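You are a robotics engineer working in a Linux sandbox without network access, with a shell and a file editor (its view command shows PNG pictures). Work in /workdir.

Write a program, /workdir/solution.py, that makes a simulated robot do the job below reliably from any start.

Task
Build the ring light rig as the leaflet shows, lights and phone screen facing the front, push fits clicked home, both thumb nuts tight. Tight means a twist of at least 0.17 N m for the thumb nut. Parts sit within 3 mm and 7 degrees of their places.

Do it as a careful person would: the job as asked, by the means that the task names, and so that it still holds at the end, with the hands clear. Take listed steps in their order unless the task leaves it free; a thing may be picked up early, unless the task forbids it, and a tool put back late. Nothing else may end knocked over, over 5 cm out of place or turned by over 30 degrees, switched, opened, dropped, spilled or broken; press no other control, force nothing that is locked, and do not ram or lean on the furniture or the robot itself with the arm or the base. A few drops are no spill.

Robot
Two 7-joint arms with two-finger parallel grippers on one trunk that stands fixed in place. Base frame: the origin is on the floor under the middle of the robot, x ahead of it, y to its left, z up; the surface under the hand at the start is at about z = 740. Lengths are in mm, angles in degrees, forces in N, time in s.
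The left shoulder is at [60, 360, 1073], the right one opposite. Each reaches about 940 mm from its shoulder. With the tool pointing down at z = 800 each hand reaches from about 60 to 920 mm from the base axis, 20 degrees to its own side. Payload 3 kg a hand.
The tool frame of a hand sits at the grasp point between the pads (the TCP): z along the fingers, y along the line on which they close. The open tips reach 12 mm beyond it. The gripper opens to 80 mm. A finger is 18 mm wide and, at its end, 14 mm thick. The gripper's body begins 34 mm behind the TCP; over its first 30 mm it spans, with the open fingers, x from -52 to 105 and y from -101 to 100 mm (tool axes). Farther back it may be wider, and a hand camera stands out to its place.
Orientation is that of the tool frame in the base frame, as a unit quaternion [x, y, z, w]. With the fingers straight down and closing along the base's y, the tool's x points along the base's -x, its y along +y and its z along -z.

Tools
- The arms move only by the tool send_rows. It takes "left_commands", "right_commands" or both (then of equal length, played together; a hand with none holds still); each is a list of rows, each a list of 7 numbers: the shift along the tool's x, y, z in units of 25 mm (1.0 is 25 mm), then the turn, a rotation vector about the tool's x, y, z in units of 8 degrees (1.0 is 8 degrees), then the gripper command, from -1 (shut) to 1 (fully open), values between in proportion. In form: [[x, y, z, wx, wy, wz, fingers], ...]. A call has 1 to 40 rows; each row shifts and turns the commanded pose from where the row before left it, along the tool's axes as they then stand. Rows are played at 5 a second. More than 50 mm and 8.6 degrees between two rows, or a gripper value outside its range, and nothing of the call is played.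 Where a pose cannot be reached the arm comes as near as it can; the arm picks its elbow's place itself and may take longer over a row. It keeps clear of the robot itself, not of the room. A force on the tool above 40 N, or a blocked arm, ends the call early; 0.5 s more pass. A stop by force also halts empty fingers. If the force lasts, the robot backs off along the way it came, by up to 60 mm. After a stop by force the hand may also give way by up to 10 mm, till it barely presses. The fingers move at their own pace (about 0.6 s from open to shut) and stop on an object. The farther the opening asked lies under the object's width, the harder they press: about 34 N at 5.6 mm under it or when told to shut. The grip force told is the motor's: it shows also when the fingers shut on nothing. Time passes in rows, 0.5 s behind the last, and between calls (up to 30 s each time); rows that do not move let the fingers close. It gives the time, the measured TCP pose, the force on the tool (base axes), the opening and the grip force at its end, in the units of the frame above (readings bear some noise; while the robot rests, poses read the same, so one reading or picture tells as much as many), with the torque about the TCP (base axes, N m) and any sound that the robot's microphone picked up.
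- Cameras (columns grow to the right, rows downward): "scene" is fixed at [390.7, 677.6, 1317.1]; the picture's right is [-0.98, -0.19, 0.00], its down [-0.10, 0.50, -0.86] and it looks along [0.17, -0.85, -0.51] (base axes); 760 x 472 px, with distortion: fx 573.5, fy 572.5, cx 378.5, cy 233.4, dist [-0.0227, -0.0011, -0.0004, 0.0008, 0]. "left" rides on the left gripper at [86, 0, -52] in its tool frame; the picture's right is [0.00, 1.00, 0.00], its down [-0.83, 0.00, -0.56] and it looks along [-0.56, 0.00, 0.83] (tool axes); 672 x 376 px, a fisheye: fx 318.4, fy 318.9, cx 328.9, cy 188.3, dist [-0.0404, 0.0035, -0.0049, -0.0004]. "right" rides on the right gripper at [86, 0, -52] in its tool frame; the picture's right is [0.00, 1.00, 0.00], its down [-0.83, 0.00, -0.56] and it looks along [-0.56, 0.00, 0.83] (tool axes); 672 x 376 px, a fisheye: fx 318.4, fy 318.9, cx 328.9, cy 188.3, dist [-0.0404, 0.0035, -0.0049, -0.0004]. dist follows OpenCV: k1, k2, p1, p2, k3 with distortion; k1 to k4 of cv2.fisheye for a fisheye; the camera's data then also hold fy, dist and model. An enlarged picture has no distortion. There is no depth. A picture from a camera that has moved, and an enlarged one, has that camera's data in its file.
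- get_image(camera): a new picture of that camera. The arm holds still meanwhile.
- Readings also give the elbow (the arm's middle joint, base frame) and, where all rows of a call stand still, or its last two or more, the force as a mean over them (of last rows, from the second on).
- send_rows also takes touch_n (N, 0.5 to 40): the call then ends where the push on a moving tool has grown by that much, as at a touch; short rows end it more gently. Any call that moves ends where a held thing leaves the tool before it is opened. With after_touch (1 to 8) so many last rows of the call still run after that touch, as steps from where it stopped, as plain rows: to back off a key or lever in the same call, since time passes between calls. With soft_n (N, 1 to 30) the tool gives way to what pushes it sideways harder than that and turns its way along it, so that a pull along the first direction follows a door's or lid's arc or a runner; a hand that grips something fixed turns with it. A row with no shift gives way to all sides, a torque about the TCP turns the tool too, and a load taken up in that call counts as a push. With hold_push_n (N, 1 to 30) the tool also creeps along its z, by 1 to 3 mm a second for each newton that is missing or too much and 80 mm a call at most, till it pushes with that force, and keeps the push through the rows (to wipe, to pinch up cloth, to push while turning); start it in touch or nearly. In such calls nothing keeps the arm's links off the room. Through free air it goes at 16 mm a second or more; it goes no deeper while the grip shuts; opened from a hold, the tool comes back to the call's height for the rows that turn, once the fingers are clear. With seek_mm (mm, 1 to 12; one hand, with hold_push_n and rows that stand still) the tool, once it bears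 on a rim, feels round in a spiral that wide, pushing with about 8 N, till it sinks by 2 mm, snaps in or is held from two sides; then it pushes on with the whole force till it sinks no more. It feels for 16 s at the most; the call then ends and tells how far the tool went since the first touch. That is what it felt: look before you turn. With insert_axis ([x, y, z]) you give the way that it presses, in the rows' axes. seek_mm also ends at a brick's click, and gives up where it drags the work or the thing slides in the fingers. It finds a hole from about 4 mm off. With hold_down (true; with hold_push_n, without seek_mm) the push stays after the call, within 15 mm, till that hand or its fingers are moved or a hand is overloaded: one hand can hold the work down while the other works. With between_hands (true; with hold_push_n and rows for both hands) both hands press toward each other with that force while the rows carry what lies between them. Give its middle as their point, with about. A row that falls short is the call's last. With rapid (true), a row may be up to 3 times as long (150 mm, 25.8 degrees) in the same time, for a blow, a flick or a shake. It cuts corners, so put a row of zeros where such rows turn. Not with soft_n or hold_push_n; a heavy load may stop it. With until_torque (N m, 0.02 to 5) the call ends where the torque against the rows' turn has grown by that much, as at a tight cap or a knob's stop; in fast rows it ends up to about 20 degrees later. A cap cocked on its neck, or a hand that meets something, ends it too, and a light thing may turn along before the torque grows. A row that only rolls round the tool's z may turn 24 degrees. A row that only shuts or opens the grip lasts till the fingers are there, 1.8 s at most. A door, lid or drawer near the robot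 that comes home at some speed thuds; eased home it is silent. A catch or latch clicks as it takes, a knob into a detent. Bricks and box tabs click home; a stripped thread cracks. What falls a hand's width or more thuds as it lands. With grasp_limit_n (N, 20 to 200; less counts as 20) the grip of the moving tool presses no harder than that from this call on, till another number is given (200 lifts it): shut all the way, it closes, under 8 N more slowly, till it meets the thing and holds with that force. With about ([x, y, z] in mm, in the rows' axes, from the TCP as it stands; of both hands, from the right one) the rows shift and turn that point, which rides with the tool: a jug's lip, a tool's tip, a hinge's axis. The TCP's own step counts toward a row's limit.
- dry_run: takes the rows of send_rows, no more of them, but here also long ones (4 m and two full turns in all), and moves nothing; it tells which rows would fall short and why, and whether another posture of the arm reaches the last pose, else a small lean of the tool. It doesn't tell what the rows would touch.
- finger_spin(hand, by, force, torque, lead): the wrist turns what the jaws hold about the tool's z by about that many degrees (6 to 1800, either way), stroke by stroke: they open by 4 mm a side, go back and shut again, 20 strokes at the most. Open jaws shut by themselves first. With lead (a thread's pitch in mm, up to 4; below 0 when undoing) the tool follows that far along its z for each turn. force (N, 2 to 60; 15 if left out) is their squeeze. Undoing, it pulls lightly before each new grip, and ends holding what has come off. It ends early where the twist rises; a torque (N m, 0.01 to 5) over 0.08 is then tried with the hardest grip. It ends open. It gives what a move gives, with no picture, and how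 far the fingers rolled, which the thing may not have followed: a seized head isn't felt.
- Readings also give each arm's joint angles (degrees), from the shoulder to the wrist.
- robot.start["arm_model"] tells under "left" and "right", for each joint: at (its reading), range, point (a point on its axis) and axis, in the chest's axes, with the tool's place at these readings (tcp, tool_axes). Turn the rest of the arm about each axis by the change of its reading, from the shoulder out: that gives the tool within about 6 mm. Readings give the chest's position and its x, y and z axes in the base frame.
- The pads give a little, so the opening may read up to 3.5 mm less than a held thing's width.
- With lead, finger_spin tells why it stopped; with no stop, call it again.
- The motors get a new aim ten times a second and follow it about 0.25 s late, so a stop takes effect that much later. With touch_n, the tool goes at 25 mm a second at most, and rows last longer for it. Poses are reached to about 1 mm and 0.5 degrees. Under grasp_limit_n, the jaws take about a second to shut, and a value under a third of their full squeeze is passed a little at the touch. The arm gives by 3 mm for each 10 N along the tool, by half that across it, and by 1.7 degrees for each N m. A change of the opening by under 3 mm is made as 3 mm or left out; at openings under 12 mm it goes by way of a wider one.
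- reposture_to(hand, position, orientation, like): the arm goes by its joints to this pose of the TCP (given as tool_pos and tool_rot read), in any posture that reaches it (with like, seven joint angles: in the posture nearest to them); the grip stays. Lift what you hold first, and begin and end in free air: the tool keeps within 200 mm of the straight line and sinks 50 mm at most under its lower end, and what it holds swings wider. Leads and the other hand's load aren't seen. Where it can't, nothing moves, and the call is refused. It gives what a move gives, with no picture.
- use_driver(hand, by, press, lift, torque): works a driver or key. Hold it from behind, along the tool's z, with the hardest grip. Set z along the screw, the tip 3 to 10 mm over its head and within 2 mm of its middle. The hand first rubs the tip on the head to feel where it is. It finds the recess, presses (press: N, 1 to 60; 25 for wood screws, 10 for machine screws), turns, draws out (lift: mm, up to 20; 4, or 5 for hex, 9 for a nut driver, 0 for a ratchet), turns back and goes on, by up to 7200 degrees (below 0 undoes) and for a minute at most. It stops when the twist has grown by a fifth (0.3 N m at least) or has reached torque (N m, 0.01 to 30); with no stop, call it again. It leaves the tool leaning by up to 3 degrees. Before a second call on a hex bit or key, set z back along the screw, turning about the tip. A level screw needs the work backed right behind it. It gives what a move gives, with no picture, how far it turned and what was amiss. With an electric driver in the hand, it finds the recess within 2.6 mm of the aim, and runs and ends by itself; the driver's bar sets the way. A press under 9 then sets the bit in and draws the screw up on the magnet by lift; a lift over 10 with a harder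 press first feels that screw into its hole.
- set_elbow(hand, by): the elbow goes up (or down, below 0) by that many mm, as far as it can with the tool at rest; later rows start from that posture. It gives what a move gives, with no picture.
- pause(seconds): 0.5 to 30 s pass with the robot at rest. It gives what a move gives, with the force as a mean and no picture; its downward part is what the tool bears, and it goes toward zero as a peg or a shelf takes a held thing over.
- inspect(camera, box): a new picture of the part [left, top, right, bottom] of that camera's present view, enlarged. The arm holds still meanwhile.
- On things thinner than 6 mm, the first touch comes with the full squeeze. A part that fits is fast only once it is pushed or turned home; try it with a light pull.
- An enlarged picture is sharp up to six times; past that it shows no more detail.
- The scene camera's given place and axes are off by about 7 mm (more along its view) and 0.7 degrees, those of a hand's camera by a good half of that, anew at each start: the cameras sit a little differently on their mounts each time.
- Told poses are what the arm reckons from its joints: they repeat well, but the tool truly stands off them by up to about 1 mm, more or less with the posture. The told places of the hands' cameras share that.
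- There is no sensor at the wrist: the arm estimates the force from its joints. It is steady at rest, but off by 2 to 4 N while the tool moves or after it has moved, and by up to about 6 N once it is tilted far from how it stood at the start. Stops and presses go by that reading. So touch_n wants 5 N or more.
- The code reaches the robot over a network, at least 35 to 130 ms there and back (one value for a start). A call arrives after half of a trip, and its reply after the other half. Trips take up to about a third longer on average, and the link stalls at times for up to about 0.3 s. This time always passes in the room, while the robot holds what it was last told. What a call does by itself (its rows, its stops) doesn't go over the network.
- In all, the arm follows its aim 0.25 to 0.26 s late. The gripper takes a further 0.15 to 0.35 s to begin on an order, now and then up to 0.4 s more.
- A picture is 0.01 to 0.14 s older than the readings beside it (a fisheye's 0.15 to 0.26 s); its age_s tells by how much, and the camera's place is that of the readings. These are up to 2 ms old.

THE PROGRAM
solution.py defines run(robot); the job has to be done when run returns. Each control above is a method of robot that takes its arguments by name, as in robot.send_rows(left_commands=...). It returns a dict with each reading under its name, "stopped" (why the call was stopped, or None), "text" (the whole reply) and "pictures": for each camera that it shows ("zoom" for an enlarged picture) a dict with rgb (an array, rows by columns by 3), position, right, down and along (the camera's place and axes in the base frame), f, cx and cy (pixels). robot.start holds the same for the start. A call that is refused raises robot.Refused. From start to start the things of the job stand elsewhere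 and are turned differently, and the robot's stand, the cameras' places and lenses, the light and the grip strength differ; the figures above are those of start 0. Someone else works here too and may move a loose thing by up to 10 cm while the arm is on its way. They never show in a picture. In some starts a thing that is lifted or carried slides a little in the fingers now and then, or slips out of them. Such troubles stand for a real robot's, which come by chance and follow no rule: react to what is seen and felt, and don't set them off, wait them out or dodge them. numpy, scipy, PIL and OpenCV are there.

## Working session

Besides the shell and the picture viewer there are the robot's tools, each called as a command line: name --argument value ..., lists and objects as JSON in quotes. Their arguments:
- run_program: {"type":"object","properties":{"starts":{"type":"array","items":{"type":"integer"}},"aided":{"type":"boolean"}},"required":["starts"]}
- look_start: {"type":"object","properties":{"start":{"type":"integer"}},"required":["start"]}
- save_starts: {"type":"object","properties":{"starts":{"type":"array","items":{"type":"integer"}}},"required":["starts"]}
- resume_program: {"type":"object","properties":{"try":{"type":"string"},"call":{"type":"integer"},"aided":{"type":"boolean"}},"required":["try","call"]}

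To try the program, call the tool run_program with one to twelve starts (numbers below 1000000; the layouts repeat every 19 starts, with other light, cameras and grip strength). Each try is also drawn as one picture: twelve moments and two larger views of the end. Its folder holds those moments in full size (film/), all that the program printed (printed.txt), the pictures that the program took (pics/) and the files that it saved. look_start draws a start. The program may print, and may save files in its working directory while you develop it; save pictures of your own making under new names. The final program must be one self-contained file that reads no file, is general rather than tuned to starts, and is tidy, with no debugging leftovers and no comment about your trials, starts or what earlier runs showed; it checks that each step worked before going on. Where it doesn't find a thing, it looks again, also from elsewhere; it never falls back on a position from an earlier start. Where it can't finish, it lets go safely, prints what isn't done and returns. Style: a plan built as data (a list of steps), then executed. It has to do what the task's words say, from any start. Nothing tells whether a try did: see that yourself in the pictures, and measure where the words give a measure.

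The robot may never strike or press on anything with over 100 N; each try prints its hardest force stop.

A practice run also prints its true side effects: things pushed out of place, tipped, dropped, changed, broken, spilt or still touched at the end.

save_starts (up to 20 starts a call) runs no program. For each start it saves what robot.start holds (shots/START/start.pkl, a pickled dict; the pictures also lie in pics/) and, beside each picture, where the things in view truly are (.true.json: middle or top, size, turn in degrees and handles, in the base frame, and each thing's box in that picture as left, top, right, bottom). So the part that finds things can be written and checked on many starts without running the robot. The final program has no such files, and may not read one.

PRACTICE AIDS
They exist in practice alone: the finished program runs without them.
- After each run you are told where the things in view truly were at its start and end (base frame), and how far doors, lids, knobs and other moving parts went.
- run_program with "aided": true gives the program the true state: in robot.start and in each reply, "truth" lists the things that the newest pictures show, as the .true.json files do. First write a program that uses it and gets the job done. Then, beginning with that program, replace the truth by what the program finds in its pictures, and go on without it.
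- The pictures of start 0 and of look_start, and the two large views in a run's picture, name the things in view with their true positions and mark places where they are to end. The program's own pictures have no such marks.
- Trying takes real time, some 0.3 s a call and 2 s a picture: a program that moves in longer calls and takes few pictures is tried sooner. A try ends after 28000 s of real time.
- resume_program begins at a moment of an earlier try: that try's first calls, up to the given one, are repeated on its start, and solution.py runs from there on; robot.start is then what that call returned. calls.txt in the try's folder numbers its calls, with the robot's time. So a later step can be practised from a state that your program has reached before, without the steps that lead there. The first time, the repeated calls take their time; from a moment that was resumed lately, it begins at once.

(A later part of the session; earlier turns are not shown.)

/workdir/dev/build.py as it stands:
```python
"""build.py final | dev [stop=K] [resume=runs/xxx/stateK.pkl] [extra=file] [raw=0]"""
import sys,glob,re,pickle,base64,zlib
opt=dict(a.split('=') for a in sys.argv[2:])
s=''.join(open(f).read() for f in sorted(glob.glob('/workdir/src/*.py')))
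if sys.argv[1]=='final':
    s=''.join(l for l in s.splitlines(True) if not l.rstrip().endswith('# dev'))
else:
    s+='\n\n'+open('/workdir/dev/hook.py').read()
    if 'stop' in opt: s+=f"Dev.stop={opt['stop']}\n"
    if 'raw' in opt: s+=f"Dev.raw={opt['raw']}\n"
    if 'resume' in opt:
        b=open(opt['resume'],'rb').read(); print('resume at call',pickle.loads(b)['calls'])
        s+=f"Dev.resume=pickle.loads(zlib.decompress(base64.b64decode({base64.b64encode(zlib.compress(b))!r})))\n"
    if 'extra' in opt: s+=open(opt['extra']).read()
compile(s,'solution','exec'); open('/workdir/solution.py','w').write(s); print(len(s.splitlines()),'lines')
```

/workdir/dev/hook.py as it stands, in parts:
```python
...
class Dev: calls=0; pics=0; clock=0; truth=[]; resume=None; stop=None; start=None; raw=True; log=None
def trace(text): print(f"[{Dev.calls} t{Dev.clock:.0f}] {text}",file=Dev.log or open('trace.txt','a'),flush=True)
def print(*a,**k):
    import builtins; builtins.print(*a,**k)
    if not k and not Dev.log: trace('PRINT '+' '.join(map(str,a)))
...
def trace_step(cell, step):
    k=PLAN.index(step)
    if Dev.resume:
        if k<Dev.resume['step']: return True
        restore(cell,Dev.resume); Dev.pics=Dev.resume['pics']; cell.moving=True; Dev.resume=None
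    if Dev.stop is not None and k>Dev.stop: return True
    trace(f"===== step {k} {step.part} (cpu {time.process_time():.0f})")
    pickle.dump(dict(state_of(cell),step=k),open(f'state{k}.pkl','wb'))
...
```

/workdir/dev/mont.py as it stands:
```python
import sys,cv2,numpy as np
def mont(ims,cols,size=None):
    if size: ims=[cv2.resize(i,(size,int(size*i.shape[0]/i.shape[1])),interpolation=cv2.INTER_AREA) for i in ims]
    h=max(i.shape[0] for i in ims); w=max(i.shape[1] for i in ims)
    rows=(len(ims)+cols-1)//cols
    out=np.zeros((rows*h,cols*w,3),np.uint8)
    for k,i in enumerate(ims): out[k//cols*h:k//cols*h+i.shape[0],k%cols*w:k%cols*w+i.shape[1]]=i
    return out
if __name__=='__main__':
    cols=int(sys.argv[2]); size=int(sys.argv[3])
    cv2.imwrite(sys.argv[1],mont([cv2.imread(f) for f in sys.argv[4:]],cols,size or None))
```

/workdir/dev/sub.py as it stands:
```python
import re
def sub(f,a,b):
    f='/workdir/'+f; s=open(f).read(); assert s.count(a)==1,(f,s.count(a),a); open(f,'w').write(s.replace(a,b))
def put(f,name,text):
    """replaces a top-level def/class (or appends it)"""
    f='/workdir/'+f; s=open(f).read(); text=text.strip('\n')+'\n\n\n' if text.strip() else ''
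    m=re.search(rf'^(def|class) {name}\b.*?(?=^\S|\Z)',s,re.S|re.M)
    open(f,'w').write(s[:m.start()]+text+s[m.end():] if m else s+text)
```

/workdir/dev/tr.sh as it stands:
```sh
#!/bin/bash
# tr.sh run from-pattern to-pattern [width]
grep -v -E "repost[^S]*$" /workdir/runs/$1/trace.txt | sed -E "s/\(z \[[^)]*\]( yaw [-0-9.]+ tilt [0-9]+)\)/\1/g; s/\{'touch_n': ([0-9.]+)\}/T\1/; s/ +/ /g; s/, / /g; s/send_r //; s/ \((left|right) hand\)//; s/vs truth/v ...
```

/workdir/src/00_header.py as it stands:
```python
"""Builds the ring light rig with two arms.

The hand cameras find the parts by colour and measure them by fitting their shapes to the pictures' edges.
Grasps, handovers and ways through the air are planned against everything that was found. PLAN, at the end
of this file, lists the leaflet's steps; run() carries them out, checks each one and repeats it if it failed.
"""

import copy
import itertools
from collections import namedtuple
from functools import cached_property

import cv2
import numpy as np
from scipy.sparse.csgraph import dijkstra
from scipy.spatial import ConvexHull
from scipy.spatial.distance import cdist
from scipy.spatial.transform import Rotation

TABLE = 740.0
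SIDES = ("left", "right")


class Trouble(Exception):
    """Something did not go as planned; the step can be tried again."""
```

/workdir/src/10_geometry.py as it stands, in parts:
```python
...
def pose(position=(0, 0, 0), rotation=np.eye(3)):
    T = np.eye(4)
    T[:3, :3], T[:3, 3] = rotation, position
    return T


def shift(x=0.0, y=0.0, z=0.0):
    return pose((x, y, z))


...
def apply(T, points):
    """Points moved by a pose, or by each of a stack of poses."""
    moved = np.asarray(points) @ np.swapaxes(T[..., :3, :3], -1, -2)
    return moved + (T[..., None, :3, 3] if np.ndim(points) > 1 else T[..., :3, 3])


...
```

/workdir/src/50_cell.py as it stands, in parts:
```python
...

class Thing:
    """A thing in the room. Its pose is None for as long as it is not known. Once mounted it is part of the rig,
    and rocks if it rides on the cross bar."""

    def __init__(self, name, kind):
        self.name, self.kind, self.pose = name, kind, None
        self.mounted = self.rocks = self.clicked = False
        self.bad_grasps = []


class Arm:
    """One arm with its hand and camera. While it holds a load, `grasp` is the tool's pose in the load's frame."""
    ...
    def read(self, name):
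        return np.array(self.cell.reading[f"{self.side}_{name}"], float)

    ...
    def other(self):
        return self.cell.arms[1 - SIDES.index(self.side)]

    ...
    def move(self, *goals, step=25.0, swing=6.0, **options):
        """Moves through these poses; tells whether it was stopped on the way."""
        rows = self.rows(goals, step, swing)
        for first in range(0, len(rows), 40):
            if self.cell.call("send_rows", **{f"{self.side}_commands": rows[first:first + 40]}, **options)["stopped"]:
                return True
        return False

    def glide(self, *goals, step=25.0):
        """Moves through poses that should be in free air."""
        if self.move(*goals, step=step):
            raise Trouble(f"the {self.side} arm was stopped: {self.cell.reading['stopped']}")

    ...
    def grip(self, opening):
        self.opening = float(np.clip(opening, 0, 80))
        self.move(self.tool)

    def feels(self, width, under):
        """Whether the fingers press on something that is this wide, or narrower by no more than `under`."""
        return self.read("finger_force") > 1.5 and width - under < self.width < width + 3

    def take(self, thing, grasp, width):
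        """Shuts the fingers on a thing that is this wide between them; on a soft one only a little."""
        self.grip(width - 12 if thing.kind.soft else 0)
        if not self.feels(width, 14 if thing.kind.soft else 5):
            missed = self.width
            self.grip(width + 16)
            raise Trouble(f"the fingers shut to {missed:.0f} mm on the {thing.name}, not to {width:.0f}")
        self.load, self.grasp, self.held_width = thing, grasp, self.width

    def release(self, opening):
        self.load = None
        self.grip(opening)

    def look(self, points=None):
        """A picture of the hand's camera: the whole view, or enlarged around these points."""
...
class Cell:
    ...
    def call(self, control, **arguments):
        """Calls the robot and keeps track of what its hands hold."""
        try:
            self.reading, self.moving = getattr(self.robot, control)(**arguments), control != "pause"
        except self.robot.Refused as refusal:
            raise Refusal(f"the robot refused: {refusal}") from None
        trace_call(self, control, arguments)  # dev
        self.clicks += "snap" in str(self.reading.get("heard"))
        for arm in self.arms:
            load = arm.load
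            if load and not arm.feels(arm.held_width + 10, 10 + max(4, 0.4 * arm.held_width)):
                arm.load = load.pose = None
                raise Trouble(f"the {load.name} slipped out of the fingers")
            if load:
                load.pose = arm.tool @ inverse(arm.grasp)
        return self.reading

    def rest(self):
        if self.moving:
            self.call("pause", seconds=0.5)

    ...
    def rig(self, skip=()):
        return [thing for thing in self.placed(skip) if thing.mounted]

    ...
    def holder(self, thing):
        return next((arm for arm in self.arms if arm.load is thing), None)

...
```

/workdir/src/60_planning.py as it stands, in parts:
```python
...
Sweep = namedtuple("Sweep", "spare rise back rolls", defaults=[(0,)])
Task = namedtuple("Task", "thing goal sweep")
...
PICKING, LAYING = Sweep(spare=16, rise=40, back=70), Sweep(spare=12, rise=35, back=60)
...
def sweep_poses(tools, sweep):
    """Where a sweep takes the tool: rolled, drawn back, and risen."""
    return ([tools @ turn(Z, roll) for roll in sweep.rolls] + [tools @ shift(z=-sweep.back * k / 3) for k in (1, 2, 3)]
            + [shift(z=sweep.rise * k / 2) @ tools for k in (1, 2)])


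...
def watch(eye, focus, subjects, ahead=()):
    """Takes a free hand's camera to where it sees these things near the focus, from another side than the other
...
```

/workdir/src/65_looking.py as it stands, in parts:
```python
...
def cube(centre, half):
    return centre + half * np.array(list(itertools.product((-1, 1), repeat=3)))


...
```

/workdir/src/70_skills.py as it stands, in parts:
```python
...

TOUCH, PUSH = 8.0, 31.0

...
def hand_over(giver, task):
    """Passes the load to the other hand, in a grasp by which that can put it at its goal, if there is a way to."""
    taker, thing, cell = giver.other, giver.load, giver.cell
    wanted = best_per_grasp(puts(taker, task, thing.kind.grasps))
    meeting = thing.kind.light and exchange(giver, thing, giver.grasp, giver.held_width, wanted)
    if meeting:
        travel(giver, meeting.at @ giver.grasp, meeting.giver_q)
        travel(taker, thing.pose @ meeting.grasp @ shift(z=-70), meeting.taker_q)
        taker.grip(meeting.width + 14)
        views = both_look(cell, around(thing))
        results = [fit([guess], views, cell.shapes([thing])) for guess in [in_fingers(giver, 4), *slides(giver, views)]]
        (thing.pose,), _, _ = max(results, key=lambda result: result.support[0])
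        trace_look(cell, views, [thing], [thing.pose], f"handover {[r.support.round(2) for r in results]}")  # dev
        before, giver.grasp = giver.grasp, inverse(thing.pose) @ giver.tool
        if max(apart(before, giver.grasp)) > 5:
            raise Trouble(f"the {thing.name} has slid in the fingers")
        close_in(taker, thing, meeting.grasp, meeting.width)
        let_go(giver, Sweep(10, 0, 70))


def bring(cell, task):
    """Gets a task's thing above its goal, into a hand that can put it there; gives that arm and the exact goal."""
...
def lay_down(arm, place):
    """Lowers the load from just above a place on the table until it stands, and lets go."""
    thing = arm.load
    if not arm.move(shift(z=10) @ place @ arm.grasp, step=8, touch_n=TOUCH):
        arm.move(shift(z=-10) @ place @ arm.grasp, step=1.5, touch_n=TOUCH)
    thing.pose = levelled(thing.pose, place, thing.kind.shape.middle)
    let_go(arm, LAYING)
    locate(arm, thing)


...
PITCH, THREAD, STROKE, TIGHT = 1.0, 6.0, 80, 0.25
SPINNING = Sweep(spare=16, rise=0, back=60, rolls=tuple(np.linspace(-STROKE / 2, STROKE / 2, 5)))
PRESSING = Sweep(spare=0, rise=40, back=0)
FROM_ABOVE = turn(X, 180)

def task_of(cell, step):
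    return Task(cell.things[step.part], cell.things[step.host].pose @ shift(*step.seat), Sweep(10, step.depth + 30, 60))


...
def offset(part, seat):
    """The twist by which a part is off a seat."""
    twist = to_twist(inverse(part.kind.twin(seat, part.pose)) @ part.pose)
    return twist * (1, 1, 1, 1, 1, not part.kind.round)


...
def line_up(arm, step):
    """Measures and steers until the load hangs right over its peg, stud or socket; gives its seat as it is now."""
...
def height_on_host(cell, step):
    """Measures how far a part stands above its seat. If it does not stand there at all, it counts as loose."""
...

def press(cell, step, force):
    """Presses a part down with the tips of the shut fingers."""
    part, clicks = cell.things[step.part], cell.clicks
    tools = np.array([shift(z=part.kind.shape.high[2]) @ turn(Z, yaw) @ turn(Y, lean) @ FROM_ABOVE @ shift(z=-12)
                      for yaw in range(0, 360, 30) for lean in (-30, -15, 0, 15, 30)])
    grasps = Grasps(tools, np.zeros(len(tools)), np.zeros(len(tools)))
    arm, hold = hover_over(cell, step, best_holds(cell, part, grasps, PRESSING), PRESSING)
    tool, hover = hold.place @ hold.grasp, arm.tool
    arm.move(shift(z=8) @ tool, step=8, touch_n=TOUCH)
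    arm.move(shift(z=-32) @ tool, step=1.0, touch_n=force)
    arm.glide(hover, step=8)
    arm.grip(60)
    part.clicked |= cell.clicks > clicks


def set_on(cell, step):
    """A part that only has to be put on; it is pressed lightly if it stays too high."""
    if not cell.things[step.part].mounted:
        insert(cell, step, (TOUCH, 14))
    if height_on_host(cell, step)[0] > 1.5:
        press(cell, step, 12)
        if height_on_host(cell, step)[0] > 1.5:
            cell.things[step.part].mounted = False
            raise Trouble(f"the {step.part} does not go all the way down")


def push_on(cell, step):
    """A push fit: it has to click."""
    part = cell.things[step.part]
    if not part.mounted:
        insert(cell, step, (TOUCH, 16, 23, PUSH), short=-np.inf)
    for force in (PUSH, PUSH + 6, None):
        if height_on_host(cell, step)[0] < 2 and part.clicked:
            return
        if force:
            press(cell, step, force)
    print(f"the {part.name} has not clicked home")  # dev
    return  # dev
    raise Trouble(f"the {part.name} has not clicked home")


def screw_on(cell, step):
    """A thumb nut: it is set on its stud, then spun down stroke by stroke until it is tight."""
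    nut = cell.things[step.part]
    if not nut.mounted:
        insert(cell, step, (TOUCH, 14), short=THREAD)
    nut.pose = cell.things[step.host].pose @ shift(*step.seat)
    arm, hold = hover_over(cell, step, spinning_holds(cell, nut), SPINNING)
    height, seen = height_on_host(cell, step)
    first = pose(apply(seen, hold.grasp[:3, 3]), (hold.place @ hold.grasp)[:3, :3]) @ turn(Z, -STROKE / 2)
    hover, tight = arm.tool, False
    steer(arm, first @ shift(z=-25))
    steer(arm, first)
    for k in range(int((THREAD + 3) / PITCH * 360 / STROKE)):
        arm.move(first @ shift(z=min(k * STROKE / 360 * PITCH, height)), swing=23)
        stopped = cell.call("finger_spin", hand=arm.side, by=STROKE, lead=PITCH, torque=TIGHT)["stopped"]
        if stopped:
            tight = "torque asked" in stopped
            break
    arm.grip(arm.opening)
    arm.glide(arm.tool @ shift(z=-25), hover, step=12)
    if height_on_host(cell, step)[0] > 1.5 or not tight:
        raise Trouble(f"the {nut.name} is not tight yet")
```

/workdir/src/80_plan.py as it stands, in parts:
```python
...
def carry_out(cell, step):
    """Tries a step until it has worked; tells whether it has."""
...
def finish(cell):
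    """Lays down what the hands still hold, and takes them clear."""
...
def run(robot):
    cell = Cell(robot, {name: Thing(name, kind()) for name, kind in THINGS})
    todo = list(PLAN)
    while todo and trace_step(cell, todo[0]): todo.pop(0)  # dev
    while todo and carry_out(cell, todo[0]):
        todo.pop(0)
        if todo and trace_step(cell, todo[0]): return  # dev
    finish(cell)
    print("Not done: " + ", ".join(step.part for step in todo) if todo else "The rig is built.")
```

```bash
cd /workdir/dev && python3 - <<'E'
from sub import *
open('/workdir/src/00_header.py','a').write('''class Refusal(Trouble):
    """The robot has refused a call."""


''')
put('src/70_skills.py','insert','''
def fetch(cell, step):
    """Brings a part above its host, with the other hand's camera watching; gives the arm that holds it."""
    task = task_of(cell, step)
    arm, place = bring(cell, task)
    watch(arm.other, apply(place, (0, 0, step.depth)), [task.thing, cell.things[step.host]],
          sweep_poses(place @ arm.grasp, task.sweep))
    return arm


def push(arm, down, force):
    """Moves the tool on in this direction until it meets this force."""
    arm.move(shift(*(8 + force) * down) @ arm.tool, step=1.0, touch_n=force)


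def leave_on(arm, part, host):
    """Opens the fingers and draws back from a part that now belongs to the rig."""
    part.mounted, part.rocks = True, host.rocks or part is arm.cell.things["cross bar"]
    let_go(arm, part, MOUNTING)


def insert(cell, step, forces, short=-np.inf):
    """Lowers a part onto its host and pushes with each of these forces in turn, until it clicks or is no more
    than `short` above its seat. If it only meets the rim, it is lifted and lined up anew."""
    arm, part = fetch(cell, step), cell.things[step.part]
    for _ in range(3):
        seat, clicks = line_up(arm, step), cell.clicks
        arm.move(seat @ shift(z=-15) @ arm.grasp, step=1.5, touch_n=TOUCH)
        for force in forces:
            height = offset(part, seat)[2]
            trace(f"lowered {offset(part, seat).round(1)}")  # dev
            if height < short + 1.5 or cell.clicks > clicks or force > forces[0] and height > step.depth - 5:
                break
            push(arm, -seat[:3, 2], force)
        trace(f"pushed {offset(part, seat).round(1)}")  # dev
        if offset(part, seat)[2] < step.depth - 5:
            part.clicked = cell.clicks > clicks
            return leave_on(arm, part, cell.things[step.host])
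        arm.glide(seat @ shift(z=step.depth + 8) @ arm.grasp, step=8)
    raise Trouble(f"the {part.name} does not go onto the {step.host}")


def slip_over(cell, step):
    """The fingers flatten foam, so they ease off as soon as its mouth is on the host, and only guide it down."""
    arm, part = fetch(cell, step), cell.things[step.part]
    goal = line_up(arm, step) @ shift(z=step.depth)
    arm.move(goal @ shift(z=-4) @ arm.grasp, step=1.5, touch_n=TOUCH)
    arm.release(arm.held_width + SQUEEZE - 2)
    arm.move(goal @ shift(z=-20) @ arm.grasp, step=1.5, touch_n=TOUCH)
    part.clicked = False
    leave_on(arm, part, cell.things[step.host])
''')
put('src/70_skills.py','let_go','''
def let_go(arm, thing, sweep):
    arm.release(arm.held_width + sweep.spare + (SQUEEZE if thing.kind.soft else 2))
    arm.glide(arm.tool @ shift(z=-sweep.back), step=12)
''')
sub('src/70_skills.py','let_go(giver, Sweep(10, 0, 70))','let_go(giver, thing, Sweep(10, 0, 70))')
sub('src/70_skills.py','let_go(arm, LAYING)','let_go(arm, thing, LAYING)')
sub('src/70_skills.py','TOUCH, PUSH = 8.0, 31.0','TOUCH, LIGHT, FIRM = 8.0, (14,), (16, 23, 31)')
sub('src/70_skills.py','''PRESSING = Sweep(spare=0, rise=40, back=0)
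''','''MOUNTING, PRESSING = Sweep(spare=10, rise=30, back=60), Sweep(spare=0, rise=40, back=0)
''')
sub('src/70_skills.py','''    return Task(cell.things[step.part], cell.things[step.host].pose @ shift(*step.seat), Sweep(10, step.depth + 30, 60))''',
'''    sweep = MOUNTING._replace(rise=MOUNTING.rise + step.depth)
    return Task(cell.things[step.part], cell.things[step.host].pose @ shift(*step.seat), sweep)''')
sub('src/70_skills.py','''def press(cell, step, force):
    """Presses a part down with the tips of the shut fingers."""''','''def press(cell, step, forces):
    """Presses a part down with the tips of the shut fingers, with each of these forces in turn until it clicks."""''')
sub('src/70_skills.py','''    arm.move(shift(z=8) @ tool, step=8, touch_n=TOUCH)
    arm.move(shift(z=-32) @ tool, step=1.0, touch_n=force)
''','''    arm.move(shift(z=10) @ tool, step=8, touch_n=TOUCH)
    arm.move(shift(z=-20) @ tool, step=1.5, touch_n=TOUCH)
    for force in forces:
        if cell.clicks == clicks:
            push(arm, -Z, force)
''')
sub('src/70_skills.py','''        insert(cell, step, (TOUCH, 14))
    if height_on_host(cell, step)[0] > 1.5:
        press(cell, step, 12)''','''        insert(cell, step, LIGHT, short=0)
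    if height_on_host(cell, step)[0] > 1.5:
        press(cell, step, LIGHT)''')
sub('src/70_skills.py','insert(cell, step, (TOUCH, 14), short=THREAD)','insert(cell, step, LIGHT, short=THREAD)')
put('src/70_skills.py','push_on','''
def push_on(cell, step):
    """A push fit: it has to click."""
    part = cell.things[step.part]
    if not part.mounted:
        slip_over(cell, step) if part.kind.soft else insert(cell, step, FIRM)
    if height_on_host(cell, step)[0] > 5 or not part.clicked:
        press(cell, step, (*FIRM, 36))
        if height_on_host(cell, step)[0] > 5 or not part.clicked:
            print(f"the {part.name} has not clicked home")  # dev
            return  # dev
            raise Trouble(f"the {part.name} has not clicked home")
''')
sub('src/50_cell.py','''width - 12 if thing.kind.soft else 0)
        if not self.feels(width, 14 if thing.kind.soft else 5):''','''width - SQUEEZE if thing.kind.soft else 0)
        if not self.feels(width, SQUEEZE + 2 if thing.kind.soft else 5):''')
sub('src/50_cell.py','''class Thing:''','''SQUEEZE = 12.0


class Thing:''')
sub('src/80_plan.py','''    while todo and carry_out(cell, todo[0]):
        todo.pop(0)
        if todo and trace_step(cell, todo[0]): return  # dev
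    finish(cell)
    print("Not done: " + ", ".join(step.part for step in todo) if todo else "The rig is built.")''','''    for step in list(todo):
        if step is not todo[0] and trace_step(cell, step): return  # dev
        if carry_out(cell, step):
            todo.remove(step)
        elif not (step.host and cell.things[step.part].mounted):
            break
    finish(cell)
    print("Not done: " + ", ".join(step.part for step in todo) if todo else "The rig is built.")''')
sub('src/80_plan.py','''    while todo and trace_step(cell, todo[0]): todo.pop(0)  # dev
''','''    while Dev.resume and trace_step(cell, todo[0]): todo.pop(0)  # dev
''')
sub('src/80_plan.py','if step is not todo[0] and trace_step','if trace_step')
E
cd .. && python3 dev/build.py dev resume=runs/016_start1/state9.pkl
```

```text
resume at call 404
2214 lines
```

resume_program --try "016_start1" --call 404 --aided true

```text
start 1: the program ran to its end; ended at 1344 s after 75 calls; force stops 0; side effects: none; picture: runs/019_start1/film.png
truly, at the start (base frame, mm): weighted base middle [706.0, -244.0, 761.0], turned 64.0 degrees; cross bar middle [702.0, -45.0, 756.0], turned 177.0 degrees; microphone holder middle [451.0, -159.0, 756.0], turned -106.0 degrees; fill light middle [499.0, 124.0, 766.0], turned -102.0 degrees; pink phone middle [676.0, -448.0, 823.0], turned -61.0 degrees; square column middle [573.0, -419.0, 802.0], turned -123.0 degrees; thumb nut middle [552.0, -213.0, 748.0], turned 33.0 degrees; thumb nut middle [555.0, -323.0, 748.0], turned -131.0 degrees; microphone middle [473.0, 12.0, 751.0], turned 21.0 degrees; foam windshield middle [769.0, 124.0, 758.0], turned -164.0 degrees; ring light middle [741.0, -602.0, 752.0], turned -90.0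 degrees; phone cradle middle [515.0, -550.0, 753.0], turned -62.0 degrees; phone rest middle [676.0, -448.0, 755.0], turned -61.0 degrees
truly, at the end (base frame, mm): weighted base middle [730.0, -221.0, 761.0], turned -105.0 degrees; cross bar middle [717.0, -217.0, 866.0], turned -106.0 degrees; microphone holder middle [766.0, -127.0, 878.0], turned -106.0 degrees; fill light middle [712.0, -324.0, 888.0], turned -106.0 degrees; pink phone middle [676.0, -448.0, 823.0], turned -61.0 degrees; square column middle [740.0, -223.0, 822.0], turned -105.0 degrees; thumb nut middle [759.0, -156.0, 876.0], turned 49.0 degrees; thumb nut middle [721.0, -290.0, 876.0], turned 139.0 degrees; microphone middle [773.0, -103.0, 904.0], turned 135.0 degrees; foam windshield middle [764.0, -102.0, 953.0], turned -162.0 degrees; ring light middle [741.0, -602.0, 752.0], turned -90.0 degrees; phone cradle middle [515.0, -550.0, 753.0], turned -62.0 degrees
foam windshield: the foam windshield is not on the microphone
foam windshield: not found: foam windshield
foam windshield: no hand can get at the foam windshield
Not done: foam windshield, ring light, phone cradle, phone
```

```bash
cd /workdir && dev/tr.sh 019_start1 '' '' 220 | tail -n +8| head -24; ls runs/019_start1/look*.jpg | head -20 | tr '\n' ' '
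```

```text
[412] l 5 -> [760.3 122.4 798.3] F[-0.2 -1.5 -1.2] M[0.27 0.13 -0.03] w25.7/3
[420] #38 fit [0.54 0.44] [0.53 0.62]: foam windshield [ 773.5 -101.9 994.4] vs [-0.5 -0.9 1.4] yaw -164.0 tilt 2; microphone [ 770.8 -101.9 904.6] vs [-0.2 1.1 0.6] yaw 136.0 tilt 0
[420] foam windshield off [-0. -3.7 57.3 -2.6 -0.4 -0. ]
[421] l 4 T8.0 -> [769.6 -102.4 958.1] F[-1.6 3.6 0.4] M[-0.19 -0.08 -0.48] w25.7/3
[424] #39 fit [0.57 0.44] [0.56 0.65]: foam windshield [ 771.2 -102.1 968.6] vs [ 0.2 -0.1 1.6] yaw -164.0 tilt 1; microphone [ 771. -102.2 904.5] vs [-0. 0.8 0.5] yaw 136.0 tilt 0
[424] foam windshield off [ 0.5 -0.2 31.6 0. -0.2 0. ]
[425] l 1 T8.0 -> [769.0 -103.2 954.6] F[-1.9 3.5 2.1] M[-0.42 0.13 -0.44] w25.7/3
[427] l 5 T8.0 -> [769.6 -101.4 948.9] F[-2.0 3.2 2.9] M[-0.21 0.04 -0.39] w26.1/3
[428] l 1 -> [769.0 -102.5 947.8] F[-2.0 1.5 1.1] M[-0.16 -0.08 -0.27] w36.0/0
[429] l 11 T8.0 -> [770.0 -102.5 932.6] F[-2.4 1.7 0.8] M[-0.13 -0.09 -0.37] w36.0/0
[430] l 1 -> [770.2 -101.9 933.0] F[-2.2 1.9 0.6] M[-0.2 -0.07 -0.27] w48.2/0
[431] l 5 -> [715.8 -117.3 951.5] F[-0.9 1.7 0.6] M[-0.28 -0.21 -0.25] w48.2/0
[434] #40 fit [0.2 0.42] [0.2 0.63]: foam windshield [ 769.9 -105.5 955.8] vs [6.9 0.5 3.8] yaw -161.0 tilt 27; microphone [ 773. -101.5 902.2] vs [ 0. 1.5 -1.8] yaw 135.0 tilt 0
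[434] foam windshield sits [-2.3 3.6 21.1 -1.5 -4.6 0. ]
[434] PRINT foam windshield: the foam windshield is not on the microphone
[451] #41 survey table [ 400. -895.] mounts [array([-1.5 -2.1 4.9 -0.3 -0.1 -0.1]) array([ 1.8 -0.9 1.5 -0.3 0.3 0.5])]
[451] base [ 1. -0.5 -0. ] ; leaflet [ 3. -1.8 -0.5] ; ring ligh [0.3 0.6 0. ] ; cross bar [ 0.5 -0.8 -0.5] ; phone [0.5 0.5 0. ] ; microphon [ 1.1 -0.1 -0. ] ; phone cra [-0.4 0.9 -0.2] ; fill ligh [ 1.4 -0.2 -0. ] ; mi
[460] #42 survey table [ 400. -895.] mounts [array([-1.5 -2.1 4.9 -0.3 -0.1 -0.1]) array([ 1.8 -0.9 1.5 -0.3 0.3 0.5])]
[460] base [ 1. -0.5 -0. ] ; leaflet [ 3. -1.8 -0.5] ; ring ligh [0. 0.4 0. ] ; cross bar [ 0.5 -0.8 -0.5] ; phone [0.3 0.5 0. ] ; microphon [ 1.1 -0.1 -0. ] ; phone cra [-0.4 0.9 -0.2] ; fill ligh [ 1.4 -0.2 -0. ] ; mic
[460] PRINT foam windshield: not found: foam windshield
[477] #43 survey table [ 400. -895.] mounts [array([-1.5 -2.1 4.9 -0.3 -0.1 -0.1]) array([ 1.8 -0.9 1.5 -0.3 0.3 0.5])]
[477] base [ 1. -0.5 -0. ] ; leaflet [ 3. -1.8 -0.5] ; ring ligh [0.4 0.3 0. ] ; cross bar [ 0.5 -0.8 -0.5] ; phone [0.7 0.2 0. ] ; microphon [ 1.1 -0.1 -0. ] ; phone cra [-0.4 0.8 -0.2] ; fill ligh [ 1.4 -0.2 -0. ] ; mi
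[477] PRINT foam windshield: no hand can get at the foam windshield
[479] PRINT Not done: foam windshield ring light phone cradle phone
runs/019_start1/look037.jpg runs/019_start1/look038.jpg runs/019_start1/look039.jpg runs/019_start1/look040.jpg runs/019_start1/look041.jpg runs/019_start1/look042.jpg runs/019_start1/look043.jpg 
```

```bash
cd /workdir && cat > dev/pics.py <<'E'
"""pics.py run k k k... -> /tmp/a.png"""
import sys,cv2,numpy as np
h=int(sys.argv[-1][1:]) if sys.argv[-1][0]=='h' else 400
ks=[a for a in sys.argv[2:] if a[0]!='h']
ims=[cv2.imread(f'/workdir/runs/{sys.argv[1]}/look{int(k):03}.jpg') for k in ks]
ims=[cv2.resize(i,(i.shape[1]*h//i.shape[0],h),interpolation=cv2.INTER_AREA) for i in ims]
rows=[[]]
for i in ims:
    if sum(j.shape[1] for j in rows[-1])+i.shape[1]>1650 and rows[-1]: rows.append([])
    rows[-1].append(i)
rows=[np.hstack(r) for r in rows]; w=max(r.shape[1] for r in rows)
cv2.imwrite('/tmp/a.png',np.vstack([np.pad(r,((0,0),(0,w-r.shape[1]),(0,0))) for r in rows]))
E
python3 dev/pics.py 019_start1 39 40
```

```text
(no output)
```

View /tmp/a.png

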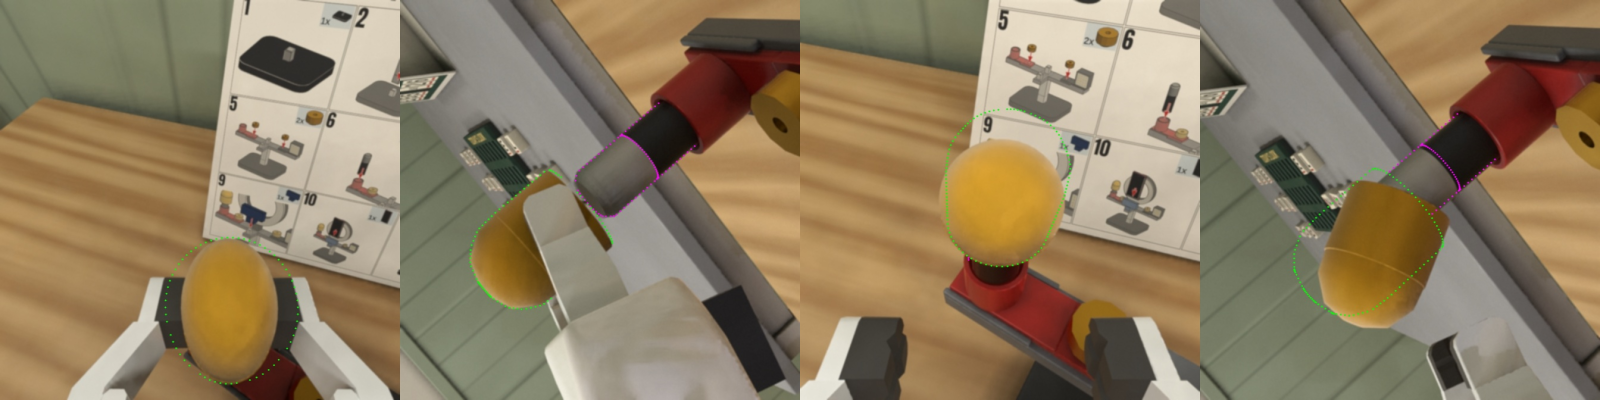

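```bash
cd /workdir/dev && python3 - <<'E'
from sub import *
sub('src/50_cell.py','''            if load and not arm.feels(''','''            if load and arm.opening < arm.held_width + 3 and not arm.feels(''')
E
cat > x3.py <<'E'
def peek(cell,text):
    f=cell.things['foam windshield']; v=cell.holder(f).other.look(cube(f.pose[:3,3],45))
    T={t['name']:t for t in Dev.truth}; a,b=T['foam windshield'],T['microphone']
    trace(f"PEEK {text}: foam-mic {np.subtract(a['centre'],b['centre'])} tilt {a['tilt']} mic z {b['centre'][2]} believed z {apply(f.pose,f.kind.hull.middle)[2]-b['centre'][2]:.1f}")
def slip_over(cell, step):
    arm, part = fetch(cell, step), cell.things[step.part]
    part.kind.held=part.kind.shape
    for w,dx,dy in [(35,0,0),(35,1.5,0),(35,0,1.5),(35,-1.5,0),(35,0,-1.5),(34,0,0),(36,2,0),(36,0,2),(35,3,0),(35,0,3)]:
        arm.grip(30); arm.grip(w)
        seat=line_up(arm,step); g=arm.grasp
        arm.move(shift(dx,dy)@seat@shift(z=step.depth+2)@g,step=1.5); peek(cell,f'above {w,dx,dy}')
        arm.move(shift(dx,dy)@seat@shift(z=6)@g,step=1.5,touch_n=TOUCH); peek(cell,f'down')
        arm.grip(31)
        arm.move(seat@shift(z=step.depth+15)@g,step=3)
    raise SystemExit
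E
cd .. && python3 dev/build.py dev resume=runs/016_start1/state9.pkl extra=dev/x3.py
```

```text
resume at call 404
2229 lines
```

resume_program --try "016_start1" --call 404 --aided true

```text
start 1: the program ran to its end; ended at 1269 s after 20 calls; force stops 0; side effects: none; picture: runs/020_start1/film.png
truly, at the start (base frame, mm): weighted base middle [706.0, -244.0, 761.0], turned 64.0 degrees; cross bar middle [702.0, -45.0, 756.0], turned 177.0 degrees; microphone holder middle [451.0, -159.0, 756.0], turned -106.0 degrees; fill light middle [499.0, 124.0, 766.0], turned -102.0 degrees; pink phone middle [676.0, -448.0, 823.0], turned -61.0 degrees; square column middle [573.0, -419.0, 802.0], turned -123.0 degrees; thumb nut middle [552.0, -213.0, 748.0], turned 33.0 degrees; thumb nut middle [555.0, -323.0, 748.0], turned -131.0 degrees; microphone middle [473.0, 12.0, 751.0], turned 21.0 degrees; foam windshield middle [769.0, 124.0, 758.0], turned -164.0 degrees; ring light middle [741.0, -602.0, 752.0], turned -90.0 degrees; phone cradle middle [515.0, -550.0, 753.0], turned -62.0 degrees; phone rest middle [676.0, -448.0, 755.0], turned -61.0 degrees
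truly, at the end (base frame, mm): weighted base middle [730.0, -221.0, 761.0], turned -105.0 degrees; cross bar middle [717.0, -217.0, 866.0], turned -105.0 degrees; microphone holder middle [765.0, -127.0, 878.0], turned -105.0 degrees; fill light middle [714.0, -324.0, 888.0], turned -105.0 degrees; pink phone middle [676.0, -448.0, 823.0], turned -61.0 degrees; square column middle [740.0, -223.0, 822.0], turned -105.0 degrees; thumb nut middle [758.0, -156.0, 876.0], turned 50.0 degrees; thumb nut middle [722.0, -291.0, 876.0], turned 140.0 degrees; microphone middle [771.0, -103.0, 904.0], turned 136.0 degrees; foam windshield middle [871.0, -63.0, 759.0], turned 98.0 degrees; ring light middle [741.0, -602.0, 752.0], turned -90.0 degrees; phone cradle middle [515.0, -550.0, 753.0], turned -62.0 degrees; leaflet middle [995.0, -247.0, 873.0], turned -89.0 degrees; phone rest middle [676.0, -448.0, 755.0], turned -61.0 degrees
foam windshield: the foam windshield has slid too far in the fingers
foam windshield: there is no place to lay the foam windshield down
foam windshield: there is no place to lay the foam windshield down
there is no place to lay the foam windshield down
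Not done: foam windshield, ring light, phone cradle, phone
```

```bash
cd /workdir && dev/tr.sh 020_start1 '' '' 220 | tail -n +6| head -24; python3 dev/pics.py 020_start1 38
```

```text
[410] l 4 T8.0 -> [760.8 121.4 758.5] F[-0.1 -0.6 0.6] M[0.13 0.24 0.07] w53.5/0
[411] l 1 -> [761.0 121.4 758.7] F[-0.7 -0.1 1.4] M[0.05 0.29 0.18] w25.7/3
[412] l 4 -> [760.5 121.4 798.1] F[-0.1 0.0 -1.8] M[0.05 0.11 -0.04] w25.7/3
[418] l 1 -> [772.6 -101.7 983.2] F[-1.8 1.8 0.6] M[-0.2 0.04 -0.48] w30.0/0 HEARD thud
[419] l 1 -> [772.6 -101.7 983.2] F[-1.8 1.9 0.6] M[-0.2 0.04 -0.48] w35.0/0
[422] #38 fit [0.23 0.46] [0.24 0.64]: foam windshield [ 769.3 -104.1 994.7] vs [-101.7 -41.1 235.7] yaw 98.0 tilt 92; microphone [ 772.1 -101.3 903.9] vs [ 1.1 1.7 -0.1] yaw 136.0 tilt 0
[422] #39 fit [0.43 0.42] [0.45 0.64]: foam windshield [ 730.5 -113.3 986.5] vs [-140.5 -50.3 227.5] yaw 98.0 tilt 92; microphone [ 771. -102.6 904.5] vs [0. 0.4 0.5] yaw 136.0 tilt 0
[422] foam windshield off [ 0.8 32.5 51.5 -24.7 1.6 -0. ]
[422] PRINT foam windshield: the foam windshield has slid too far in the fingers
[422] PRINT foam windshield: there is no place to lay the foam windshield down
[422] PRINT foam windshield: there is no place to lay the foam windshield down
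[422] PRINT there is no place to lay the foam windshield down
[424] PRINT Not done: foam windshield ring light phone cradle phone
```

```bash
cd /workdir/dev && cat > x3.py <<'E'
def peek(cell,text):
    f=cell.things['foam windshield']; h=cell.holder(f); v=h.other.look(cube(f.pose[:3,3],45))
    T={t['name']:t for t in Dev.truth}; a,b=T['foam windshield'],T['microphone']
    trace(f"PEEK {text}: foam-mic {np.subtract(a['centre'],b['centre'])} tilt {a['tilt']} mic z {b['centre'][2]} believed z {apply(f.pose,f.kind.hull.middle)[2]-b['centre'][2]:.1f} w {h.width} {h.read('finger_force')}")
def take(self, thing, grasp, width):
    self.grip(38); self.grip(34.5); self.cell.rest(); trace(f"soft {self.width} {self.read('finger_force')}")
    self.load, self.grasp, self.held_width = thing, grasp, 20
Arm.take=take
def slip_over(cell, step):
    arm, part = fetch(cell, step), cell.things[step.part]
    part.kind.held=part.kind.shape
    for dx,dy in [(0,0),(1.5,0),(0,1.5),(-1.5,0),(0,-1.5),(0,0),(3,0),(0,3),(-3,0),(0,-3)]:
        seat=line_up(arm,step); g=arm.grasp
        arm.move(shift(dx,dy)@seat@shift(z=step.depth+2)@g,step=1.5); peek(cell,f'above {dx,dy}')
        arm.move(shift(dx,dy)@seat@shift(z=6)@g,step=1.5,touch_n=TOUCH); peek(cell,f'down')
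        arm.move(seat@shift(z=step.depth+15)@g,step=3)
    raise SystemExit
E
cd .. && python3 dev/build.py dev resume=runs/016_start1/state9.pkl extra=dev/x3.py
```

```text
resume at call 404
2231 lines
```

resume_program --try "016_start1" --call 404 --aided true

```text
start 1: the program ran to its end; ended at 1467 s after 235 calls; force stops 0; side effects: rl shield is still touched; picture: runs/021_start1/film.png
truly, at the start (base frame, mm): weighted base middle [706.0, -244.0, 761.0], turned 64.0 degrees; cross bar middle [702.0, -45.0, 756.0], turned 177.0 degrees; microphone holder middle [451.0, -159.0, 756.0], turned -106.0 degrees; fill light middle [499.0, 124.0, 766.0], turned -102.0 degrees; pink phone middle [676.0, -448.0, 823.0], turned -61.0 degrees; square column middle [573.0, -419.0, 802.0], turned -123.0 degrees; thumb nut middle [552.0, -213.0, 748.0], turned 33.0 degrees; thumb nut middle [555.0, -323.0, 748.0], turned -131.0 degrees; microphone middle [473.0, 12.0, 751.0], turned 21.0 degrees; foam windshield middle [769.0, 124.0, 758.0], turned -164.0 degrees; ring light middle [741.0, -602.0, 752.0], turned -90.0 degrees; phone cradle middle [515.0, -550.0, 753.0], turned -62.0 degrees; phone rest middle [676.0, -448.0, 755.0], turned -61.0 degrees
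truly, at the end (base frame, mm): weighted base middle [730.0, -221.0, 761.0], turned -105.0 degrees; cross bar middle [717.0, -217.0, 866.0], turned -105.0 degrees; microphone holder middle [765.0, -127.0, 878.0], turned -105.0 degrees; fill light middle [713.0, -324.0, 888.0], turned -105.0 degrees; pink phone middle [676.0, -448.0, 823.0], turned -61.0 degrees; square column middle [740.0, -223.0, 822.0], turned -105.0 degrees; thumb nut middle [758.0, -155.0, 876.0], turned 50.0 degrees; thumb nut middle [722.0, -290.0, 876.0], turned 140.0 degrees; microphone middle [772.0, -103.0, 904.0], turned 136.0 degrees; foam windshield middle [772.0, -100.0, 966.0], turned -163.0 degrees; ring light middle [741.0, -602.0, 752.0], turned -90.0 degrees; phone cradle middle [515.0, -550.0, 753.0], turned -62.0 degrees; leaflet middle [995.0, -247.0, 873.0], turned -89.0 degrees; phone rest middle [676.0, -448.0, 755.0], turned -61.0 degrees
```

```bash
cd /workdir && dev/tr.sh 021_start1 '' '' 160 | grep -E 'PEEK|soft|PRINT|HEARD|STOP' | head -40
```

```text
[413] soft 34.6 0.7
[447] PEEK above (0 0): foam-mic [ 0. 1. 59.] tilt 1 mic z 904.0 believed z 60.1 w 35.0 2.4
[450] PEEK down: foam-mic [ 0. 1. 38.] tilt 1 mic z 904.0 believed z 39.3 w 35.0 2.6
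[471] PEEK above (1.5 0): foam-mic [ 0. 2. 59.] tilt 1 mic z 904.0 believed z 60.2 w 35.0 2.7
[474] PEEK down: foam-mic [ 0. 0. 38.] tilt 0 mic z 903.0 believed z 38.6 w 35.0 2.7
[493] PEEK above (0 1.5): foam-mic [ 0. 4. 59.] tilt 2 mic z 904.0 believed z 59.0 w 35.0 2.6
[494] l 15 T8.0 -> [766.3 -100.2 937.2] F[-1.3 1.4 2.0] M[-0.21 0.04 -0.23] w34.6/2 STOP row 12: the held thing left the tool
[496] PEEK down: foam-mic [ 0. 2. 48.] tilt 2 mic z 899.0 believed z 47.5 w 34.6 0.6
[517] PEEK above (-1.5 0): foam-mic [-1. 3. 59.] tilt 2 mic z 904.0 believed z 58.4 w 34.6 1.1
[520] PEEK down: foam-mic [-1. 1. 41.] tilt 2 mic z 901.0 believed z 40.0 w 35.0 2.4
[533] PEEK above (0 -1.5): foam-mic [ 0. -1. 60.] tilt 1 mic z 904.0 believed z 58.8 w 34.6 0.4
[536] PEEK down: foam-mic [-1. 0. 40.] tilt 0 mic z 904.0 believed z 37.6 w 35.0 2.7
[553] PEEK above (0 0): foam-mic [-1. 3. 59.] tilt 1 mic z 904.0 believed z 59.1 w 35.0 2.1
[556] PEEK down: foam-mic [ 0. 1. 41.] tilt 1 mic z 902.0 believed z 40.7 w 35.0 1.8
[573] PEEK above (3 0): foam-mic [ 2. 2. 58.] tilt 1 mic z 904.0 believed z 57.2 w 34.6 0.5
[576] PEEK down: foam-mic [ 0. 1. 41.] tilt 3 mic z 901.0 believed z 39.5 w 34.6 2.6
[593] PEEK above (0 3): foam-mic [ 0. 5. 59.] tilt 0 mic z 904.0 believed z 58.4 w 34.6 0.5
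[596] PEEK down: foam-mic [-5. 1. 57.] tilt 8 mic z 897.0 believed z 42.7 w 35.0 2.7
[617] PEEK above (-3 0): foam-mic [-4. 3. 59.] tilt 1 mic z 904.0 believed z 59.0 w 35.0 2.8
[618] l 15 T8.0 -> [761.7 -102.7 931.5] F[-1.9 1.5 1.0] M[-0.25 0.0 -0.3] w34.6/1 STOP row 9: the held thing left the tool
[620] PEEK down: foam-mic [-5. 0. 49.] tilt 16 mic z 901.0 believed z 50.3 w 34.6 1.0
[635] PEEK above (0 -3): foam-mic [ 0. 1. 59.] tilt 8 mic z 904.0 believed z 59.0 w 34.6 0.6
[638] PEEK down: foam-mic [ 0. 0. 37.] tilt 2 mic z 904.0 believed z 36.3 w 35.0 2.6
[639] l 12 -> [767.2 -102.1 948.8] F[-3.0 1.4 -1.1] M[-0.12 -0.28 -0.32] w34.6/0 STOP row 9: the held thing left the tool
```

```bash
cd /workdir && cat dev/lib.py; cat src/30_views.py | sed -n '/^Guess/,$p'; dev/tr.sh 021_start1 '' '' 260 | grep -E 'fit' | sed -E 's/foam windshield \[[^]]*\]/F/; s/microphone \[[^]]*\]/M/; s/yaw [-0-9.]+//g' | head -12
```

```text
import glob,pickle,sys,time,json,os
sys.path.insert(0,'/workdir/dev')
from mont import mont
for _f in sorted(glob.glob('/workdir/src/*.py')): exec(compile(open(_f).read(),_f,'exec'))
np.set_printoptions(precision=2,suppress=True,linewidth=170)
TN={'weighted base':'base','cross bar':'bar','microphone holder':'holder','fill light':'fill_light','pink phone':'phone','square column':'column','thumb nut':'thumb_nut','microphone':'microphone','foam windshield':'foam','ring light':'ring_light','phone cradle':'cradle','phone rest':'phone_rest','leaflet':'leaflet'}
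def true_pose(t,kind):
    n=TN[t['name']]; R=turn(Z,t['yaw'])
    R={'ring_light':R@turn(X,-90),'cradle':R@turn(X,98),'microphone':R@turn(Z,180)@turn(Y,90),'foam':R@turn(Z,180)@turn(Y,88)}.get(n,R) if t['tilt']>45 else R
    return pose(t['centre'])@R@shift(*-kind.shape.middle)
def overlay(view,items,scale=1,col=(0,255,0)):
    im=cv2.resize(view.image[...,::-1].astype(np.uint8),None,fx=scale,fy=scale,interpolation=cv2.INTER_CUBIC).copy()
    for i,(sh,T) in enumerate(items):
        idx=view.visible_edges(sh,T,[(s,t) for j,(s,t) in enumerate(items) if j!=i])
        for u in view.project(apply(T,sh.edge[idx])):
            cv2.circle(im,tuple(((u+0.5)*scale*16-8).astype(int)),12,col,-1,cv2.LINE_AA,4)
    return im
def load_survey(n,run='011'):
    out,truth=pickle.load(open(f'/workdir/runs/{run}_start{n}/survey.pkl','rb'))
    st=out[0][2]; K={h:Kinematics(st,h) for h in('left','right')}; views=[]
    for side,pic,rd in out:
        balls=[]
        for h in K:
            q=np.array([rd[h+'_joint angles']]); T=pose(rd[h+'_tool_pos'],Rotation.from_quat(rd[h+'_tool_rot']).as_matrix())
            c,r=joined(K[h].balls(q),hand_balls(T,rd[h+'_grip_width'])); balls.append((c[0],r))
        v=View(pic,side,np.eye(4),joined(*balls)); views.append(v)
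    T=[]
    for t in truth:
        if not any(t['name']==u['name'] and np.abs(np.subtract(t['centre'],u['centre'])).max()<5 for u in T): T.append(t)
    return st,views,T
DEBUG=False
_K={}
def kind_of(name):
    f=dict(THINGS)[name]
    if f not in _K: _K[f]=f()
    return _K[f]
def load_look(run,k):
    k=f'look{k:03}' if isinstance(k,int) else k
    d=pickle.load(open(f'/workdir/runs/{run}/{k}.pkl','rb')); vs=[]
    for s in d['views']:
        v=View.__new__(View); v.__dict__.update(s); v.image=cv2.imdecode(s['image'],1).astype(np.float32); vs.append(v)
    d['views']=vs; d['at']={n:t['pose'] for n,t in d['state']['things'].items()}; return d
def show(views,items,f='/tmp/o.png',cols=2,scale=1):
    ims=[overlay(v,items,scale) for v in views]; h=max(i.shape[0] for i in ims); ims=[np.pad(i,((0,h-i.shape[0]),(0,0),(0,0))) for i in ims]
    ims+=[0*ims[0]]*(-len(ims)%cols); cv2.imwrite(f,np.vstack([np.hstack(ims[k:k+cols]) for k in range(0,len(ims),cols)]))
Guess = namedtuple("Guess", "shape pose frame spread riders", defaults=[()])
Fit = namedtuple("Fit", "poses support mounts")


def fit(guesses, views, others=(), reach=8.0, shake=(0.7, 0.1), mount=(0.01, 0.01)):
    """Fits shapes to the views' edges. A guess, and the placed shapes that ride on it, may be off by its spread
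    (a twist in its frame), each view by `shake` and each hand's camera by `mount` (mm, degrees). Gives the poses,
    the share of each guess's edges that the pictures bear out, and the twists that correct the two cameras."""
    spread = np.concatenate([guess.spread for guess in guesses] + [np.repeat(shake, 3)] * len(views) + [np.repeat(mount, 3)] * 2)
    values = np.zeros((len(spread) // 6, 6))
    moved = lambda i, T: guesses[i].frame @ from_twist(values[i]) @ inverse(guesses[i].frame) @ T
    members = [(i, shape, T) for i, guess in enumerate(guesses) for shape, T in [guess[:2], *guess.riders]]
    support = np.zeros((len(guesses), 2))
    for stage in np.geomspace(reach, 1.5, 3):
        shapes, traced, traces = [(shape, moved(i, T)) for i, shape, T in members], values.copy(), []
        for k, view in enumerate(views, len(guesses)):
            arm = len(values) - 2 + SIDES.index(view.side)
            view = view.moved(values[k] + values[arm])
            for n, (shape, T) in enumerate(shapes):
                i, index = members[n][0], view.visible_edges(shape, T, shapes[:n] + shapes[n + 1:] + list(others))
                if len(index):
                    trace = Trace(view, shape, T, index, 1.5 * stage)
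                    slopes = np.hstack([trace.slopes(guesses[i].frame)] + 2 * [-trace.slopes(view.camera)])
                    traces.append((trace, slopes, (6 * np.array([[i], [k], [arm]]) + np.arange(6)).ravel()))
        for width in stage * np.geomspace(0.6, 0.2, 8):
            normal, pull = np.diag(spread ** -2.0), values.ravel() / spread ** 2
            support[:] = 0
            for trace, slopes, columns in traces:
                gap, borne = trace.match(slopes @ (values - traced).ravel()[columns], width)
                weight = trace.share * borne / (borne + 0.15) / np.maximum(2 * width, 1.5 * trace.pixel) ** 2
                normal[np.ix_(columns, columns)] += slopes.T @ (slopes * weight[:, None])
                pull[columns] += slopes.T @ (weight * gap)
                support[columns[0] // 6] += np.array([borne, np.ones(len(borne))]) @ (trace.share / np.maximum(trace.pixel, 0.5))
            values = values - np.linalg.solve(normal, pull).reshape(-1, 6)
    return Fit([moved(i, guess.pose) for i, guess in enumerate(guesses)], support[:, 0] / (support[:, 1] + 5), values[-2:])


[422] #38 fit [0.65 0.44] [0.72 0.57]: F vs [-0. 0.3 -0.2]  tilt 0; M vs [-0.2 2.2 -1.1]  tilt 0
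[428] #39 fit [0.68 0.44] [0.68 0.68]: F vs [-0.2 0.4 1.1]  tilt 0; M vs [-0.1 0.2 0.1]  tilt 0
[434] #40 fit [0.61 0.44] [0.71 0.67]: F vs [ 0.2 -0.4 0.7]  tilt 0; M vs [-0.4 2.1 -1.4]  tilt 0
[440] #41 fit [0.64 0.44] [0.69 0.7 ]: F vs [-0.6 0.2 1.2]  tilt 2; M vs [-0.4 1.6 -0.4]  tilt 0
[454] #42 fit [0.69 0.43] [0.7 0.68]: F vs [-0.6 0.4 0.2]  tilt 0; M vs [-0.6 0.4 0.2]  tilt 0
[460] #43 fit [0.66 0.42] [0.71 0.67]: F vs [-0.1 -0.2 1.2]  tilt 0; M vs [-0.8 1.5 -0.2]  tilt 0
[464] #44 fit [0.66 0.43] [0.7 0.71]: F vs [-0.5 0.1 1.1]  tilt 0; M vs [-0.8 1.8 -0.5]  tilt 0
[478] #45 fit [0.66 0.43] [0.69 0.62]: F vs [-0.1 -0.5 0. ]  tilt 1; M vs [-0.4 1.1 -1.1]  tilt 0
[484] #46 fit [0.67 0.44] [0.7 0.62]: F vs [-0.4 -0. -0.7]  tilt 1; M vs [-0.1 0.6 -1. ]  tilt 0
[488] #47 fit [0.65 0.45] [0.69 0.67]: F vs [0.3 0.4 0.1]  tilt 1; M vs [-0.4 1.3 -1.5]  tilt 0
[500] #48 fit [0.68 0.44] [0.69 0.68]: F vs [-0.2 0. -0.1]  tilt 1; M vs [ 0.1 0.1 -0.2]  tilt 0
[506] #49 fit [0.67 0.44] [0.71 0.6 ]: F vs [ 0.1 -0.4 -0. ]  tilt 1; M vs [-0. 1. -1.2]  tilt 0
```

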